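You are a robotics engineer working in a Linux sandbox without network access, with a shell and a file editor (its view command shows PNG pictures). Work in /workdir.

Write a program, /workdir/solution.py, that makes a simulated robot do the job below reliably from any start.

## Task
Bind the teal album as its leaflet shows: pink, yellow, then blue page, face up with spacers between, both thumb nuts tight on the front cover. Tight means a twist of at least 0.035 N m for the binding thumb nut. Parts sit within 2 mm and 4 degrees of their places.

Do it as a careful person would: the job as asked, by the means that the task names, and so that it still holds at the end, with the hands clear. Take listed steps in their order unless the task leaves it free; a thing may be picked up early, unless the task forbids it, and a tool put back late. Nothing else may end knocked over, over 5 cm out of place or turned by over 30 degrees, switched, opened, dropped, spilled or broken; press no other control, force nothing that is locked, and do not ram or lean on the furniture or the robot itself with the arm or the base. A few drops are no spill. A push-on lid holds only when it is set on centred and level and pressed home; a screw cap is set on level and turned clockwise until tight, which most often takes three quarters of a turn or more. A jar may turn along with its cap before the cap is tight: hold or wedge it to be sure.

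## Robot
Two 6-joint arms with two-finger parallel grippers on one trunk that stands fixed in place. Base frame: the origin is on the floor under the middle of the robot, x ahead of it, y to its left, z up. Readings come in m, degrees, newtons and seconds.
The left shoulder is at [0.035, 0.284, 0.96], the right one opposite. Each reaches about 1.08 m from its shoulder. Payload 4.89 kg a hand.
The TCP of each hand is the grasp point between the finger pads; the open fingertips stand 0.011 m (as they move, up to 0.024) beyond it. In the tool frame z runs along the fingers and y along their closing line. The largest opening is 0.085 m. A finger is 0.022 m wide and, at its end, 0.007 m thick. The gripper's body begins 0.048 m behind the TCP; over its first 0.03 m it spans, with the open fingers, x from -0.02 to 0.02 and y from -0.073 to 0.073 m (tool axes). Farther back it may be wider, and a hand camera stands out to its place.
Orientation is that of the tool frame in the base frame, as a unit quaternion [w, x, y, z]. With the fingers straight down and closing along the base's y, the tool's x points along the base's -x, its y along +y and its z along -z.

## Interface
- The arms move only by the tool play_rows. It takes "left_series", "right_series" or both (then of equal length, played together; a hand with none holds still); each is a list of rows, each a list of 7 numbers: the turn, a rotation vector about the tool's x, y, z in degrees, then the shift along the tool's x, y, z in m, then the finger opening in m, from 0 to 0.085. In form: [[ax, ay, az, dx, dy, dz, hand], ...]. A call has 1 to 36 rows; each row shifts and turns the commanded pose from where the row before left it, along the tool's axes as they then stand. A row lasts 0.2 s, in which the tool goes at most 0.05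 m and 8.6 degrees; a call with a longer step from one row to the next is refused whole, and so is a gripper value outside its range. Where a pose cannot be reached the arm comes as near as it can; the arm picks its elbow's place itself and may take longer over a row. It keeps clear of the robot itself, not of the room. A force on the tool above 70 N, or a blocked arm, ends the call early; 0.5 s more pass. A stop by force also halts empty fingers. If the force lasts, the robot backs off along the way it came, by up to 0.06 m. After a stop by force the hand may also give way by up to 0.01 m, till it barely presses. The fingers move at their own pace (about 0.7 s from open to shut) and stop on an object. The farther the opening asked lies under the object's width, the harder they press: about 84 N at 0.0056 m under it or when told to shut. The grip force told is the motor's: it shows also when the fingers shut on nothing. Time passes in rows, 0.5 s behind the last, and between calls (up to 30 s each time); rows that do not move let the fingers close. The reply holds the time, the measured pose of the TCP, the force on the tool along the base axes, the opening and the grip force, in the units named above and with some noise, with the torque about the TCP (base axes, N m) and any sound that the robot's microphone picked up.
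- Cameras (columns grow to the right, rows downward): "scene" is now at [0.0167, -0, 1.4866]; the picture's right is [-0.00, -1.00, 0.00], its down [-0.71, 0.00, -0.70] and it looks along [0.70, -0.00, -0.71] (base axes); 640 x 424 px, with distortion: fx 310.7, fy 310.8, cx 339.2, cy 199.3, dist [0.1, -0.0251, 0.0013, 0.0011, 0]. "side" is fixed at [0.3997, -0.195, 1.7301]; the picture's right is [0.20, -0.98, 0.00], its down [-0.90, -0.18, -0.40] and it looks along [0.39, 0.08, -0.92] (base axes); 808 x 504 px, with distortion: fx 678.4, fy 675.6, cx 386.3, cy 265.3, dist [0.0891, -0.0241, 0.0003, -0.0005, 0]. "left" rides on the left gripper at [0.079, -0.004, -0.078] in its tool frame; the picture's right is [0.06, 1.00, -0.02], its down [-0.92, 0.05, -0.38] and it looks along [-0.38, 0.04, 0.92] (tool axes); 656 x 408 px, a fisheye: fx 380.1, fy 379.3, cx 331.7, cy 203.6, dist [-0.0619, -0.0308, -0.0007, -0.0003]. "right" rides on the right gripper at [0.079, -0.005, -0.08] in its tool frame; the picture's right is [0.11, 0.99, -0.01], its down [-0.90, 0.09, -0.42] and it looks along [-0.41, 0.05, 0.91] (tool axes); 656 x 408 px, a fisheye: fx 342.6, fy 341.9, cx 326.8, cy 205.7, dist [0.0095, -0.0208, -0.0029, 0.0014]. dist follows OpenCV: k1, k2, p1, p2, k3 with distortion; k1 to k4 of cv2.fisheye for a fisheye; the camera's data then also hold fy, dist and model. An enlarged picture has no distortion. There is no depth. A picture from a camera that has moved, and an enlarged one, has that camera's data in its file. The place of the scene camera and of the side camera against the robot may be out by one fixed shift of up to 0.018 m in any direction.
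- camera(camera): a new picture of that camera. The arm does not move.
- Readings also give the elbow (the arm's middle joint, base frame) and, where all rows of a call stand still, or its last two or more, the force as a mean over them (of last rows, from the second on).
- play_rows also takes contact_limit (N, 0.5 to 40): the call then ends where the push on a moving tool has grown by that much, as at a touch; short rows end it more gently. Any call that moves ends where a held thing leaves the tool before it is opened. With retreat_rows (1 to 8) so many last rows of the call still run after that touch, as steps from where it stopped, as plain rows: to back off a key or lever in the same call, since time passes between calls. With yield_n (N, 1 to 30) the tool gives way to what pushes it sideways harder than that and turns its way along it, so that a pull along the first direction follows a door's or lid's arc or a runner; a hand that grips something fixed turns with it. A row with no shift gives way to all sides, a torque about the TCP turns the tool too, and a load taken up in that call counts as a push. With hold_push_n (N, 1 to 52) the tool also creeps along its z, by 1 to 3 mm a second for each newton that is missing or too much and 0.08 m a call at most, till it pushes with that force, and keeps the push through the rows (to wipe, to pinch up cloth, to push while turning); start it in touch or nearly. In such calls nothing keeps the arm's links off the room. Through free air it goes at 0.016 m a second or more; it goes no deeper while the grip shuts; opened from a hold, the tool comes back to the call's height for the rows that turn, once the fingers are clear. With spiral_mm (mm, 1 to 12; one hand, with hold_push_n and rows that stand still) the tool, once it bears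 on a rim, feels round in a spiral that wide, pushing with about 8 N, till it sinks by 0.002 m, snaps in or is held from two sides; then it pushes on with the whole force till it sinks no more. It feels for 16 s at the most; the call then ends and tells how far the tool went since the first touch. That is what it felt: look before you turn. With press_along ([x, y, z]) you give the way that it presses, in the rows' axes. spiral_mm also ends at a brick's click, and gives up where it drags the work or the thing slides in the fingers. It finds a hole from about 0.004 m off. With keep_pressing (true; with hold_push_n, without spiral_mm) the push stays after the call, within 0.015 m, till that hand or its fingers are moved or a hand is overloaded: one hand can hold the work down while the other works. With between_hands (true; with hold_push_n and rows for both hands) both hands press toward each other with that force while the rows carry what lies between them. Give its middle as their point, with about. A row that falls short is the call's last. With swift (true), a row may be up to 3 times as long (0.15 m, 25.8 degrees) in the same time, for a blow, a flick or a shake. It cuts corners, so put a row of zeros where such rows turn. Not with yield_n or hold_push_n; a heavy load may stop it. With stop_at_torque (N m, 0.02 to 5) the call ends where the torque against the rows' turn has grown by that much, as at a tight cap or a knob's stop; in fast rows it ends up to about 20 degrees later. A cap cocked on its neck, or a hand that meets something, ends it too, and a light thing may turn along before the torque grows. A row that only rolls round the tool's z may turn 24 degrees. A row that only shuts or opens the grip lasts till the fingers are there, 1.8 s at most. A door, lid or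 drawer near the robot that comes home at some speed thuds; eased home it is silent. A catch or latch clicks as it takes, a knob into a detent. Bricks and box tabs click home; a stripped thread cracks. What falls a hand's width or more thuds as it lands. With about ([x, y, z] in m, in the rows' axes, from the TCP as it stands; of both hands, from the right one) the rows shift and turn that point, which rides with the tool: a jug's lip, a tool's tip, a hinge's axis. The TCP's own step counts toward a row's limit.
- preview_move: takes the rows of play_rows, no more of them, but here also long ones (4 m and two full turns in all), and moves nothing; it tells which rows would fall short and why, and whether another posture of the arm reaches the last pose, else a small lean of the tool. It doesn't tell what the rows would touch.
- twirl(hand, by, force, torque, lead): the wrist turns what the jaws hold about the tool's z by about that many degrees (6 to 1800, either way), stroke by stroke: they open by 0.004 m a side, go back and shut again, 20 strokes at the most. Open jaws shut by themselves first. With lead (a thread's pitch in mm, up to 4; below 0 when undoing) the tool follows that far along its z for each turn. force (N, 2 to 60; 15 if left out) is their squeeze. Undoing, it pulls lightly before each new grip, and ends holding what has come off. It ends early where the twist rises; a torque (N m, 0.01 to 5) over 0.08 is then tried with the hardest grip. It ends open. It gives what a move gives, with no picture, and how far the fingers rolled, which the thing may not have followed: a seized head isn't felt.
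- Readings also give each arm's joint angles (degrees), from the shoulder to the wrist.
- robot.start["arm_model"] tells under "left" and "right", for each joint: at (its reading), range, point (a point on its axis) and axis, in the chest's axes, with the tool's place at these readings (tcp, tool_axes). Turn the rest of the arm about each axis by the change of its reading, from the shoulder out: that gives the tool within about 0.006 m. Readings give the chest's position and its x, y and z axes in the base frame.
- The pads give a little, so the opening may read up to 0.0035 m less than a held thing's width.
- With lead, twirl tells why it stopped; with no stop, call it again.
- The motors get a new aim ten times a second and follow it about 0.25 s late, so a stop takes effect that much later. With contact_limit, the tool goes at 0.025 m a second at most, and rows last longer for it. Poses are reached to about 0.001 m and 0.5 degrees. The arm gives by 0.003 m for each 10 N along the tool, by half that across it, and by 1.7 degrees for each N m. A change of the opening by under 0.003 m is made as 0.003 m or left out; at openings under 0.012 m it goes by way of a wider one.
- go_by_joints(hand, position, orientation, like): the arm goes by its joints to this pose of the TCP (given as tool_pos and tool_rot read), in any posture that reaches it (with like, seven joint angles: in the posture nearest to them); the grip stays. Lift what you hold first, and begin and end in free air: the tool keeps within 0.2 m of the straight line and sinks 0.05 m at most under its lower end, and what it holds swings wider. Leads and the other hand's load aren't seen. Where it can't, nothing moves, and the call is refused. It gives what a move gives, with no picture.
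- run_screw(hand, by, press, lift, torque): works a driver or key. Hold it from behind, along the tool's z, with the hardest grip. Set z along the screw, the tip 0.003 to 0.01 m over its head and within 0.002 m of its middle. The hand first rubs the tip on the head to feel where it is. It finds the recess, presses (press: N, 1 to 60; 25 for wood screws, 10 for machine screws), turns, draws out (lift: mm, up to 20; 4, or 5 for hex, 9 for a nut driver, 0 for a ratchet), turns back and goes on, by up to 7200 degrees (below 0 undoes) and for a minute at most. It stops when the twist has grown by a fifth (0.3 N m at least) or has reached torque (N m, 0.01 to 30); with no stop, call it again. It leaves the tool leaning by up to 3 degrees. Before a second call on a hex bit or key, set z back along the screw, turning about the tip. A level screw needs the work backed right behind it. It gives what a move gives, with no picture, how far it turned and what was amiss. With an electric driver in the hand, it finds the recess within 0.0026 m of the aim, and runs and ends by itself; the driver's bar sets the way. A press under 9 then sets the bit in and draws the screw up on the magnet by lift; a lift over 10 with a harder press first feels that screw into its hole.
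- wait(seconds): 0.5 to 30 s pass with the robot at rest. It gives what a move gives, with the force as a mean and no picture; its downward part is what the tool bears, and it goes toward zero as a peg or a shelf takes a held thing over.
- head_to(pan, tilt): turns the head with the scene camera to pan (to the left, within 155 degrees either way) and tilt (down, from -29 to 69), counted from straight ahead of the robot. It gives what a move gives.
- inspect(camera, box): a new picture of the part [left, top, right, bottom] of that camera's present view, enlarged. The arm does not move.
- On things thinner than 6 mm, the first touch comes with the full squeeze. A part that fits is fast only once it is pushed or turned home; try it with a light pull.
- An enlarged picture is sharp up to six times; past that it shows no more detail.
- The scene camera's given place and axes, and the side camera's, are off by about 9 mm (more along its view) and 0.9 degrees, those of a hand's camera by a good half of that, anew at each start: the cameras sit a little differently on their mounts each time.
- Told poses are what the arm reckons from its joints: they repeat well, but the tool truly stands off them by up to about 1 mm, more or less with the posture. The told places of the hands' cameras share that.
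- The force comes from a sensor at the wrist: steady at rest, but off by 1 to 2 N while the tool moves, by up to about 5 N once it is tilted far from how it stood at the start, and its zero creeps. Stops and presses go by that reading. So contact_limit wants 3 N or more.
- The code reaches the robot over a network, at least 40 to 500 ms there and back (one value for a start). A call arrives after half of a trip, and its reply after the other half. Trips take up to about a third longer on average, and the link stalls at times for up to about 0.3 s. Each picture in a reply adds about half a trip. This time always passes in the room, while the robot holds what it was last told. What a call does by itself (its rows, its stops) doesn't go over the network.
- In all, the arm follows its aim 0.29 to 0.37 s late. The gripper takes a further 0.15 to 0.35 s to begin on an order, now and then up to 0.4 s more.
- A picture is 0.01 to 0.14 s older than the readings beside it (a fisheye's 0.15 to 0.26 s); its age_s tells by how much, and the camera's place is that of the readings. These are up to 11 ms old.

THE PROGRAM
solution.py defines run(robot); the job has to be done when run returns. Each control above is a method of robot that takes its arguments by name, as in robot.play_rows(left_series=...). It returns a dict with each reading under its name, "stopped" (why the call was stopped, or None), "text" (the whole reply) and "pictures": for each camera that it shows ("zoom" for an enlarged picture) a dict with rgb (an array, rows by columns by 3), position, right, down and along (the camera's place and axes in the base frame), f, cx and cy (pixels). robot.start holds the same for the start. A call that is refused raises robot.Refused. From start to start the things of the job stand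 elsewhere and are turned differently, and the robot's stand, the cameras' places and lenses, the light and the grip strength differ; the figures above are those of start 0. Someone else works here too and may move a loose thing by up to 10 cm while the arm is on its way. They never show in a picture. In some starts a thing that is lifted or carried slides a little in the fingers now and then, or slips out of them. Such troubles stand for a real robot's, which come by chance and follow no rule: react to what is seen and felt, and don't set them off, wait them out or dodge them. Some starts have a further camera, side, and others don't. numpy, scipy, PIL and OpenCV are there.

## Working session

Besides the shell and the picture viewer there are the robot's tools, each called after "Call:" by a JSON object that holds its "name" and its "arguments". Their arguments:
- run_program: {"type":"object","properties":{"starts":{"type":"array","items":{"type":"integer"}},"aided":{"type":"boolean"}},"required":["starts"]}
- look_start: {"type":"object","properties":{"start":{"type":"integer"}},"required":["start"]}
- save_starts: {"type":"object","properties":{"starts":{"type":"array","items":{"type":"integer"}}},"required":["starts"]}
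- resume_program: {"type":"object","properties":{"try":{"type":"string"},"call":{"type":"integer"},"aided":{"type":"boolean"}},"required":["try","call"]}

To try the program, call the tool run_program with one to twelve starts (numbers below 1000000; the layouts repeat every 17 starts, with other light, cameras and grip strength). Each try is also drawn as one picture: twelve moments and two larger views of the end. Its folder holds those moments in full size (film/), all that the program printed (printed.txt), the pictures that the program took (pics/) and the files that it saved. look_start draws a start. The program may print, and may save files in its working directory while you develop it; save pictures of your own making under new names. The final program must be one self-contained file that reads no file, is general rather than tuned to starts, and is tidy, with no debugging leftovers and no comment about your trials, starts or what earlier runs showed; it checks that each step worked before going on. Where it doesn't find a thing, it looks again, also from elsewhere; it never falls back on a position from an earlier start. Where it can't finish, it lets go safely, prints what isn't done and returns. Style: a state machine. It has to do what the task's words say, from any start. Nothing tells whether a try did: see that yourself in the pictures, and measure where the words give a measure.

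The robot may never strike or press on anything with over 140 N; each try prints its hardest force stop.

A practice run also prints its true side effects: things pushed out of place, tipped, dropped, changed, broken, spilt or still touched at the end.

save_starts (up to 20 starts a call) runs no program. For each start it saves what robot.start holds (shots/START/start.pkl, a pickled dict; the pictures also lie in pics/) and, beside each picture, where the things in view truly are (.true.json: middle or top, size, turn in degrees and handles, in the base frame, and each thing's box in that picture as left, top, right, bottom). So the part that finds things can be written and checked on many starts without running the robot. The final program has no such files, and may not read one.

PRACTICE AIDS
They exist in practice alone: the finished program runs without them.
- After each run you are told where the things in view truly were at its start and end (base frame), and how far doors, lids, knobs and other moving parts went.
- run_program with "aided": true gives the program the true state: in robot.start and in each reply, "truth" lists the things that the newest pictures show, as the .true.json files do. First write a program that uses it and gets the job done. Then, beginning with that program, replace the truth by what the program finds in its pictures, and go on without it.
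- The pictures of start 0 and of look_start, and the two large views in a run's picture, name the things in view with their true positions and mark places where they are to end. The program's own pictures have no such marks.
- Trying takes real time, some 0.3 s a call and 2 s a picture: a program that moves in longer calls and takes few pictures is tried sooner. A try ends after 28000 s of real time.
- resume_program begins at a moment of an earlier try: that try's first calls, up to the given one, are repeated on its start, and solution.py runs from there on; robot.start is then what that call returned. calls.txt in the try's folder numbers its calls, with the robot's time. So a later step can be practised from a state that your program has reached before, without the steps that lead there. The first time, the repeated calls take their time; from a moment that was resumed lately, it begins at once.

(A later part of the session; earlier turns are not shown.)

```bash
cd /workdir && ls && ls src dev && wc -l src/* && cat src/00_head* src/80_job*
```

```text
dev
pics
runs
shots
solution.py
src
start0
dev:
an1.py
build.sh
cal.py
collect1.py
common.py
det.py
drift.py
drift2.py
lib0.py
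lst.py
m.png
m2.png
mont.py
nut.py
pics.py
plan.py
t.py
tail.py
x1.py
x2.py
x3.py

src:
00_head.py
10_geometry.py
20_view.py
25_fit.py
28_kit.py
30_detect.py
35_calib.py
50_arm.py
60_bench.py
80_job.py
   30 src/00_head.py
   88 src/10_geometry.py
   94 src/20_view.py
  115 src/25_fit.py
   79 src/28_kit.py
  290 src/30_detect.py
  134 src/35_calib.py
  231 src/50_arm.py
  212 src/60_bench.py
  498 src/80_job.py
 1771 total
import colorsys
import copy
import itertools
from collections import namedtuple
from enum import Enum, auto

import cv2
import numpy as np
from scipy import ndimage
from scipy.optimize import least_squares
from scipy.spatial import ConvexHull, cKDTree
from scipy.spatial.transform import Rotation

UP = np.array([0.0, 0.0, 1.0])
MAX_OPENING = 0.085
MAX_ROWS = 36

BACK, FRONT, SPACER, NUT = "back cover", "front cover", "spacer", "thumb nut"
PINK, YELLOW, BLUE = "pink page", "yellow page", "blue page"
STEPS = (SPACER, PINK, SPACER, YELLOW, SPACER, BLUE, SPACER, FRONT, NUT, NUT)
COVER_AREA = 0.012
MAT_THICKNESS = 0.006
MAT_TINT = np.array([0.96, 0.97, 1.07])
LEAFLET_LEAN = 24
APPROACH = 0.028
HOVER = 0.004
PASSING_HEIGHT = 0.064
GIVE = 0.00045
SEATING_TWIST = 0.03
PROOF_TWIST = 0.05


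# ---------------------------------------------------------------- the job

class State(Enum):
    ORIENT = auto()
    CALIBRATE = auto()
    SURVEY = auto()
    CHOOSE = auto()
    SEARCH = auto()
    GRASP = auto()
    ALIGN = auto()
    SET_DOWN = auto()
    THREAD = auto()
    MOUNT = auto()
    SCREW = auto()
    TIGHTEN = auto()
    VERIFY = auto()
    RECOVER = auto()
    FINISH = auto()
    GIVE_UP = auto()
    END = auto()


class Setback(Exception):
    """A step did not go as it should."""


class Job:
    """The state machine. Each state is a method that returns the next state."""

    # Distance, turn from the arm's own side, slant, side slant and place in the picture (up, right).
    CALIBRATION_VIEWS = ((0.32, 0, 18, 0, 5, 0), (0.3, -15, 15, 15, 10, 28), (0.2, -65, 20, 0, 8, 0),
                         (0.21, -20, 38, 0, 4, 0), (0.2, 0, 20, 18, 8, -10), (0.2, 10, 20, -18, 8, 10),
                         (0.3, 15, 15, -15, 10, -28), (0.2, 65, 18, 0, 8, 0), (0.3, 100, 12, 0, 16, 0))
    MAX_SETBACKS = 6

    def __init__(self, robot):
        self.robot = robot
        self.arms = [Arm(robot, side) for side in ("right", "left")]
        self.arm = None
        self.facing, self.head_tilt = robot.start["head pan, tilt"]
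        self.park_height = max(arm.pose.p[2] for arm in self.arms) + 0.1
        self.overview = self.cover = self.bench = None
        self.part = self.close_view = self.hold = self.held_width = self.seat = None
        self.setbacks, self.failed_grasps = 0, []
        self.press = self.strokes = 0
        self.tight = False

    def run(self):
        state = State.ORIENT
        while state is not State.END:
            state = self.step(state)

    def step(self, state):
        try:
            return getattr(self, state.name.lower())()
        except (Setback, self.robot.Refused) as trouble:
            print(f"{state.name}, {self.wanted}: {trouble}")
            self.setbacks += 1
            if state is State.GIVE_UP:
                return State.END
            return State.RECOVER if self.setbacks <= self.MAX_SETBACKS else State.GIVE_UP

    @property
    def remaining(self):
        return STEPS[len(self.bench.fitted):] if self.bench else STEPS

    @property
    def wanted(self):
        return (self.remaining or STEPS[-1:])[0]

    @property
    def shape(self):
        return self.bench.kit[self.wanted]

    @property
    def ready_arms(self):
        return [arm for arm in self.arms if arm.calibrated]

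    # -- moving and looking

    @staticmethod
    def expect_free(stopped):
        if stopped:
            raise Setback(f"the arm stopped ({stopped})")

    def park(self, arm):
        place = Pose(None, arm.base + 0.36 * level(self.facing + 45 * np.sign(arm.base[1])))
        self.arm = arm
        self.travel(arm.with_roll(place.at_height(self.park_height).p, -UP, 0), rest=0)
        self.arm = None

    def use(self, arm):
        """Only one arm is over the table at a time."""
        if self.arm not in (None, arm):
            self.park(self.arm)
        self.arm = arm

    def cleared(self, pose):
        """The pose, moved so that the hand and its load pass over the posts and before the leaflet."""
        arm, bench = self.arm, self.bench
        if self.cover is None:
            return arm.drawn_in(pose.at_height(self.park_height))
        centres, radii = arm.body(pose)
        points = pose(fingertips(max(arm.width, arm.opening), fingertip_reach(min(arm.width, arm.opening))))
        if self.hold:
            points = np.vstack([points, (pose @ self.hold)(self.shape.corners)])
        centres, radii = np.vstack([centres, points]), np.append(radii, np.zeros(len(points)))
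        shift = UP * max(0, self.cover.p[2] + PASSING_HEIGHT - (centres[:, 2] - radii).min())
        if bench:
            shift += bench.leaflet_normal * max(0, 0.003 - bench.leaflet_room(centres + shift, radii))
        return arm.drawn_in(pose.shifted(shift))

    def travel(self, target, rest=4):
        way = [self.cleared(pose) for pose in [self.arm.aim] + self.arm.path(self.arm.aim, target, 0.036)]
        self.expect_free(self.arm.move(*way, target, step=0.045, rest=rest))
        self.arm.reconcile()

    def look_at(self, target, distance, margin, arms=None, aside=0, slant=14):
        """Take the nearest hand that can see a place there, and return its picture."""
        arms = sorted(arms or self.ready_arms, key=lambda a: norm(a.base - target) - 0.1 * (a is self.arm))
        for lean, arm in itertools.product(range(slant, 55, 10), arms):
            pose = arm.viewpoint(target, distance, bearing(arm.base - target) + aside, lean, raised=35 * distance)
            if self.bench.admits(arm, pose):
                self.use(arm)
                if not self.hold:
                    arm.opening = MAX_OPENING
                self.travel(self.cleared(pose))
                return arm.look(target, margin)
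        return None

    def back_off(self, distance, direction=UP):
        """Draw the hand straight out of where it is."""
        self.expect_free(self.arm.move(self.arm.drawn_in(self.arm.aim.shifted(direction * distance)), step=0.012))

    def let_go(self):
        self.arm.set_opening(max(self.arm.width, self.held_width) + 0.009)
        self.hold = None

    def rise_over_posts(self):
        arm = self.arm
        lowest = arm.aim(fingertips(arm.width, fingertip_reach(arm.width)))[:, 2].min()
        self.back_off(max(0.0, self.cover.p[2] + PASSING_HEIGHT - lowest))

    # -- getting to know the work place

    def orient(self):
        """Find the mat and the cover in its middle with the scene camera."""
        for swerve in (0, -35, 35, -70, 70):
            self.facing = self.robot.start["head pan, tilt"][0] + swerve
            for arm in self.arms if abs(self.facing) < 50 else ():
                self.park(arm)
            self.robot.head_to(pan=self.facing, tilt=self.head_tilt)
            view = View(self.robot.camera(camera="scene")["pictures"]["scene"])
            outlines = find_mat(view)
            if outlines:
                self.overview = (view, *outlines)
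                self.cover = at_cover_size(view, *enclosing_rectangle(view.on_level(outlines[1], 0)))
                return State.CALIBRATE
        print("The mat with the album's parts is not in sight.")
        return State.GIVE_UP

    def sight_cover(self, arm):
        sightings = []
        for distance, aside, *angles in self.CALIBRATION_VIEWS:
            pose = arm.viewpoint(self.cover.p, distance, bearing(arm.base - self.cover.p) + aside, *angles)
            pose = arm.drawn_in(pose) if not sightings or norm(arm.drawn_in(pose).p - pose.p) < 0.03 else None
            if pose:
                self.travel(self.cleared(pose))
                view = arm.look(self.cover(box_corners((-0.065, -0.05, 0), (0.065, 0.05, 0.02))),
                                0.015 if sightings else 0.12)
                seen = cover_dots(view, self.cover)
                if not sightings and seen:
                    self.cover = at_cover_size(view, *seen[:2])
                    view = arm.look(self.cover.p, 0.1)
                    seen = cover_dots(view, self.cover)
                if seen:
                    sightings.append((view, *seen))
                elif not sightings:
                    break
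        if len(sightings) < 6:
            raise Setback("the cover was not seen from enough sides")
        return sightings

    def calibrate(self):
        """Find how each hand camera sits, and with that the album's place and size."""
        arms = sorted(self.arms, key=lambda a: norm(a.base - self.cover.p))
        for arm in reversed(arms):
            if arm.calibrated or (arm is not arms[0] and norm((arm.base - self.cover.p)[:2]) > 0.92):
                continue
            self.use(arm)
            sightings = self.sight_cover(arm)
            error, height, disagreement = solve_camera_error(sightings)
            if disagreement > 0.001:
                raise Setback("the pictures of the cover disagree")
            arm.camera_error, arm.calibrated = error, True
            arm.colour_cast = np.median([colour_cast(*sighting[:3]) for sighting in sightings], 0)
            self.cover = self.cover.at_height(height)
            views = [view.recalibrated(arm) for view, *_ in sightings]
            self.bench = measure_bench(views, self.cover, *self.overview) or self.bench
        if self.bench is None:
            arms[0].forget_calibration()
            raise Setback("no posts were seen on the cover")
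        return State.SURVEY

    def note(self, found):
        """Add newly seen parts to those that are known, leaving out what is on the posts."""
        bench = self.bench
        loose = [part for part in found if not bench.is_fitted(part)]
        bench.parts = distinct(loose + bench.parts)

    def survey(self):
        """Look over the whole mat and its surroundings."""
        bench, views = self.bench, []
        bench.parts = []
        spots = [bench.mat((x * bench.mat_size[0], 0, 0)) for x in (-0.42, 0, 0.42)]
        for spot in sorted(spots, key=lambda p: norm(p - (self.arm or self.arms[0]).base)):
            view = self.look_at(spot, 0.38, 0.25)
            if view:
                views.append(view.without_thin_lines())
                self.note(find_parts(view, bench.kit, self.remaining, spot, 0.25))
        bench.mat, bench.mat_size = fit_rectangle(views, bench.mat, bench.mat_size, (0.018, 0.008, 0.003), 0.6)
        return State.CHOOSE

    def search(self):
        """Look for the wanted part from nearer by, beginning where it was last seen."""
        bench = self.bench
        last = self.part.middle if self.part else bench.album.p
        spots = [bench.mat((x * bench.mat_size[0], y, 0)) for x in (-0.56, -0.28, 0, 0.28, 0.56) for y in (-0.1, 0.08)]
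        spots = [np.append(last[:2], bench.mat.p[2])] + sorted(spots, key=lambda p: norm(p - last))
        for spot in spots:
            view = self.look_at(spot, 0.3, 0.19, aside=(0, 35, -35)[self.setbacks % 3])
            if view:
                self.note(find_parts(view, bench.kit, self.remaining, spot, 0.19))
            if any(part.kind == self.wanted and part.score > 0.7 for part in bench.parts):
                return State.CHOOSE
        raise Setback("it is nowhere to be seen")

    # -- picking a part up

    def choose(self):
        """Take a close look at the handiest part of the wanted kind."""
        bench = self.bench
        if not self.remaining:
            return State.FINISH
        parts = [part for part in bench.parts if part.kind == self.wanted and part.score > 0.6]
        if not parts:
            return State.SEARCH
        plans = [plan_grasp(bench, self.ready_arms, part, self.failed_grasps) for part in parts]
        best = int(np.argmin([cost + 50 * (part.score < 0.7) for part, (cost, _) in zip(parts, plans)]))
        self.part, grasp = parts[best], plans[best][1]
        bench.parts.remove(self.part)
        margin = norm(self.shape.high - self.shape.low) / 2 + 0.025
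        view = self.look_at(self.part.middle, 0.21, margin, grasp and [grasp.arm])
        seen = [refit([view], self.part, (4, 4, 0.004, 0.004))] if view else []
        if view and seen[0].score < 0.9:
            seen += find_parts(view, bench.kit, [self.wanted], self.part.middle - UP * self.shape.thickness, margin)
        seen = [part for part in distinct(seen) if part.score > 0.68 and not bench.is_fitted(part)]
        if not seen:
            raise Setback("it is not where it was seen")
        self.part, self.close_view = min(seen, key=lambda part: norm(part.middle - self.part.middle)), view
        return State.GRASP

    def grasp(self):
        """Bring the open fingers over the part, look once more, go down and close."""
        bench, shape = self.bench, self.shape
        part = self.part.settled()
        _, grasp = plan_grasp(bench, [self.arm], part, self.failed_grasps)
        self.note([part])
        if grasp is None:
            raise Setback("there is no way to grasp it")
        arm = self.arm
        arm.opening = grasp.opening
        self.travel((part.pose @ grasp.hold.inverse()).shifted(part.pose.R[:, 2] * APPROACH))
        view = arm.look(part.pose(shape.corners), 0.008)
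        seen = refit([self.close_view, view], part, (0.1, 0.1, 0.003, 0.003) if shape.kind == NUT else (4, 3, 0.003, 0.003))
        if seen.score < 0.55:
            raise Setback("it is no longer between the fingers")
        self.part = seen.settled()
        self.failed_grasps.append(grasp.name)
        target, normal = self.part.pose @ grasp.hold.inverse(), self.part.pose.R[:, 2]
        self.expect_free(arm.settle(target.shifted(normal * 0.013), -0.008 * normal))
        if arm.feel(-normal, (arm.pose.p - target.p) @ normal, 0.0012):
            if (arm.pose.p - target.p) @ normal > shape.handle_height - 0.003:
                raise Setback("a finger landed on something")
            self.back_off(0.001, normal)
        arm.set_opening(0)
        if not -0.004 < arm.width - grasp.width < 0.002:
            arm.set_opening(grasp.opening)
            raise Setback("the fingers did not close on it")
        bench.parts = [other for other in bench.parts if other.kind != shape.kind or norm(other.middle - part.middle) > 0.012]
        self.hold = arm.pose.inverse() @ self.part.pose @ Pose(turn(UP, grasp.twist))
        self.held_width = arm.width
        self.back_off(APPROACH)
        return State.ALIGN if plan_seat(bench, arm, shape, self.hold) else State.SET_DOWN

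    def set_down(self):
        """Lay the part on a free place on the mat, to take it anew from there."""
        arm, bench, shape = self.arm, self.bench, self.shape
        for place in bench.free_places(shape):
            pose = place @ self.hold.inverse()
            if bench.admits(arm, pose) and plan_grasp(bench, self.ready_arms, Part(shape, place))[0] < 5:
                break
        else:
            raise Setback("there is no free place to set it down")
        self.travel(pose.shifted(UP * 0.02), rest=1)
        if arm.feel(-UP, 0.021, 0.0012):
            self.back_off(0.001)
        self.let_go()
        self.back_off(APPROACH)
        self.note([Part(shape, place)])
        self.setbacks += 1
        return State.CHOOSE

    # -- putting it on the posts

    def align(self):
        """See the held part and the posts in one picture."""
        arm, bench, shape = self.arm, self.bench, self.shape
        for side in (-1, 1, -1):
            seat = plan_seat(bench, arm, shape, self.hold)
            if seat is None:
                return State.SET_DOWN
            self.travel(self.cleared(sighting_pose(bench, shape, hover_pose(bench, shape, seat, self.hold), side)))
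            tips = seat.at_height(bench.tip_height)(shape.holes)
            held = Part(shape, arm.pose @ self.hold)
            views = [arm.look(held.pose(shape.corners), 0.008)] if shape.knob else []
            views.append(arm.look(np.vstack([tips, held.pose(1.6 * shape.holes)]), 0.016))
            held = refit(views, held, (1, 0.1, 0.002, 0.0005) if shape.kind == NUT else (4, 4, 0.004, 0.003))
            if held.score < 0.55:
                raise Setback("it does not sit in the fingers as it did")
            self.hold = views[-1].tool.inverse() @ held.pose
            if shape.kind == NUT:
                found = find_tip(views[-1], bench.kit, tips[0], 0.008)
                album = bench.album.shifted(found[0][1] - tips[0]) if found else None
            else:
                album = find_posts(views[-1], bench.kit, bench.album, 0.009)
            if album:
                self.seat = album @ bench.album.inverse() @ seat
                bench.album = album
                return State.MOUNT if shape.kind == NUT else State.THREAD
        raise Setback("the posts are not where they were")

    def pushed_up(self):
        """Whether the held part is bent or tipped up out of its place in the fingers."""
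        shape = self.shape
        view = self.arm.look((self.arm.pose @ self.hold)(1.7 * shape.holes), 0.012)
        held = view.tool @ self.hold
        seen = fit_edges([view], shape.outline, held, (3, 1, 0.001, 0.003))
        print('rise', ((seen(shape.holes) - held(shape.holes))[:, 2]*1e3).round(1), edge_support(view, shape.outline, seen))
        return ((seen(shape.holes) - held(shape.holes))[:, 2].max() > 0.0015
                or edge_support(view, shape.outline, seen)[0] < 0.5)

    def work_past(self, ledge, unloaded):
        """Rub the held part on a ledge at this height until its holes slip over it."""
        arm = self.arm
        above = self.seat.at_height(ledge + self.shape.thickness + 0.001)
        for radius in (0.001, 0.0016):
            self.expect_free(arm.move(above @ self.hold.inverse(), step=0.0025, contact_limit=6)
                             or arm.rub(above.p, radius, 0.004))
            print('rub', radius, round(arm.force[2] - unloaded,1))
            if arm.force[2] - unloaded < 2.5 and not self.pushed_up():
                return
        raise Setback("it is caught on the posts")

    def thread(self):
        """Work the part over both tips and past the shoulders below the threads, and seat it."""
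        arm, bench, shape = self.arm, self.bench, self.shape
        self.expect_free(arm.settle(hover_pose(bench, shape, self.seat, self.hold), -0.006 * UP))
        unloaded = arm.force[2]
        self.work_past(bench.tip_height, unloaded)
        self.work_past(bench.tip_height - bench.kit.thread_length, unloaded)
        if arm.feel(-UP, (arm.aim @ self.hold).p[2] - self.seat.p[2] - 0.0005, 0.0022, limit=5):
            gap = (arm.pose @ self.hold).p[2] - self.seat.p[2]
            if gap > 0.003:
                raise Setback(f"it stuck {1000 * gap:.0f} mm above its seat")
            self.back_off(0.0012)
        self.let_go()
        self.rise_over_posts()
        return State.VERIFY

    def mount(self):
        """Set the nut on its post and feel that the tip has entered it."""
        arm, bench, shape = self.arm, self.bench, self.shape
        self.hold = Pose(swing(self.hold.R[:, 2], -UP) @ self.hold.R, self.hold.p)
        self.expect_free(arm.settle(hover_pose(bench, shape, self.seat, self.hold), -0.006 * UP))
        arm.feel(-UP, HOVER + 0.007, 0.0008, limit=3)
        print('mount', round(1e3*((arm.pose @ self.hold).p[2] - shape.thickness - bench.tip_height),1))
        if (arm.pose @ self.hold).p[2] - shape.thickness > bench.tip_height - 0.002:
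            raise Setback("it did not go over the tip")
        self.press, self.strokes = min(12, 0.28 * arm.squeeze), 0
        return State.SCREW

    def twist(self, roll, row, torque):
        """Turn the nut clockwise, pressing on it so that the album stays put, and take a fresh hold.

        Returns whether the twist grew by `torque`."""
        arm = self.arm
        hold, self.hold = self.hold or Pose(), None
        height = turning_height(self.shape, self.seat)
        if arm.opening:
            arm.set_opening(0)
        if abs(arm.width - self.held_width) > 0.002:
            raise Setback("the fingers did not close on it")
        push = arm.pressing(self.press)
        self.expect_free(arm.move(arm.aim.shifted(push), rest=2))
        z0, f0 = arm.pose.p[2], arm.force
        stopped = arm.spin(roll, row, arm.aim(hold.p), stop_at_torque=torque)
        print('twist', torque, 'roll %.0f' % arm.roll(arm.pose), 'z %.1f sunk %.1f' % ((z0 - height) * 1e3, (z0 - arm.pose.p[2]) * 1e3), f0, arm.force, arm.torque[2], arm.squeeze)
        slid = arm.pose.p[2] < height - 0.0028
        if not stopped:
            self.expect_free(arm.move(arm.aim.shifted(-0.9 * push)))
        over_nut = Pose(arm.aim.R, arm.pose(hold.p)).at_height(height)
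        self.let_go()
        self.expect_free(arm.move(over_nut) or arm.spin(self.bench.roll_range(arm, over_nut)[0], 23))
        arm.reconcile()
        if slid:
            self.press *= 0.7
        return "torque" in (stopped or "") and not slid

    def screw(self):
        """Run the nut down by one stroke."""
        self.strokes += 1
        if self.strokes > 18:
            raise Setback("it does not come tight")
        end = self.bench.roll_range(self.arm, self.arm.aim)[1]
        return State.TIGHTEN if self.twist(end, 8.4, SEATING_TWIST) else State.SCREW

    def tighten(self):
        """Prove the twist with a short, slow turn."""
        self.tight = self.twist(self.arm.roll(self.arm.aim) + 12, 0.8, PROOF_TWIST)
        if not self.tight:
            return State.SCREW
        self.rise_over_posts()
        return State.VERIFY

    def locate_album(self, view):
        """Follow small moves of the album by its posts or, once it is on, by the front cover."""
        bench = self.bench
        if FRONT in bench.fitted:
            top = bench.stack()[-1]
            seen = fit_edges([view], top.shape.outline, top.pose, (0.01, 6, 0.005, 1e-5), (0.009, 0.005, 0.002, 0.001))
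            found = edge_support(view, top.shape.outline, seen)[0] > 0.6 and seen.levelled().at_height(bench.album.p[2])
        else:
            found = find_posts(view, bench.kit, bench.album, 0.012)
        bench.album = found or bench.album
        return bool(found)

    def verify(self):
        """See that the part sits in its place on the stack."""
        bench, shape = self.bench, self.shape
        for aside in (0, 45, -45):
            view = self.look_at(bench.stack([shape.kind])[-1].pose((0.04, 0, 0)), 0.22, 0.09, [self.arm], aside,
                                slant=34 if shape.kind == NUT else 14)
            if not (view and self.locate_album(view)):
                continue
            if shape.kind == NUT:
                gap = nut_gap(view, shape, bench.seat(NUT))
                print('gap', gap)
                done = gap is not None and gap < 0.0018 and self.tight
            else:
                done = lies_at(view, Part(shape, bench.seat(shape.kind)))
            if done:
                bench.fitted.append(shape.kind)
                self.part, self.setbacks, self.failed_grasps, self.tight = None, 0, [], False
                return State.CHOOSE
        raise Setback("it is not seen on its seat")

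    # -- trouble and ending

    def recover(self):
        if self.bench is None:
            return State.ORIENT
        arm = self.arm
        if arm is None:
            return State.CHOOSE
        arm.play([], rest=3)
        if self.hold and arm.width < 0.5 * self.held_width:
            self.part = Part(self.shape, arm.pose @ self.hold)
            self.hold = None
        if not self.hold and not arm.opening:
            self.let_go()
        self.rise_over_posts()
        return State.ALIGN if self.hold else State.CHOOSE

    def finish(self):
        self.use(None)
        print("The album is bound and both thumb nuts are tight.")
        return State.END

    def give_up(self):
        print("Not done:", ", ".join(self.remaining))
        return State.END


def run(robot):
    Job(robot).run()
```

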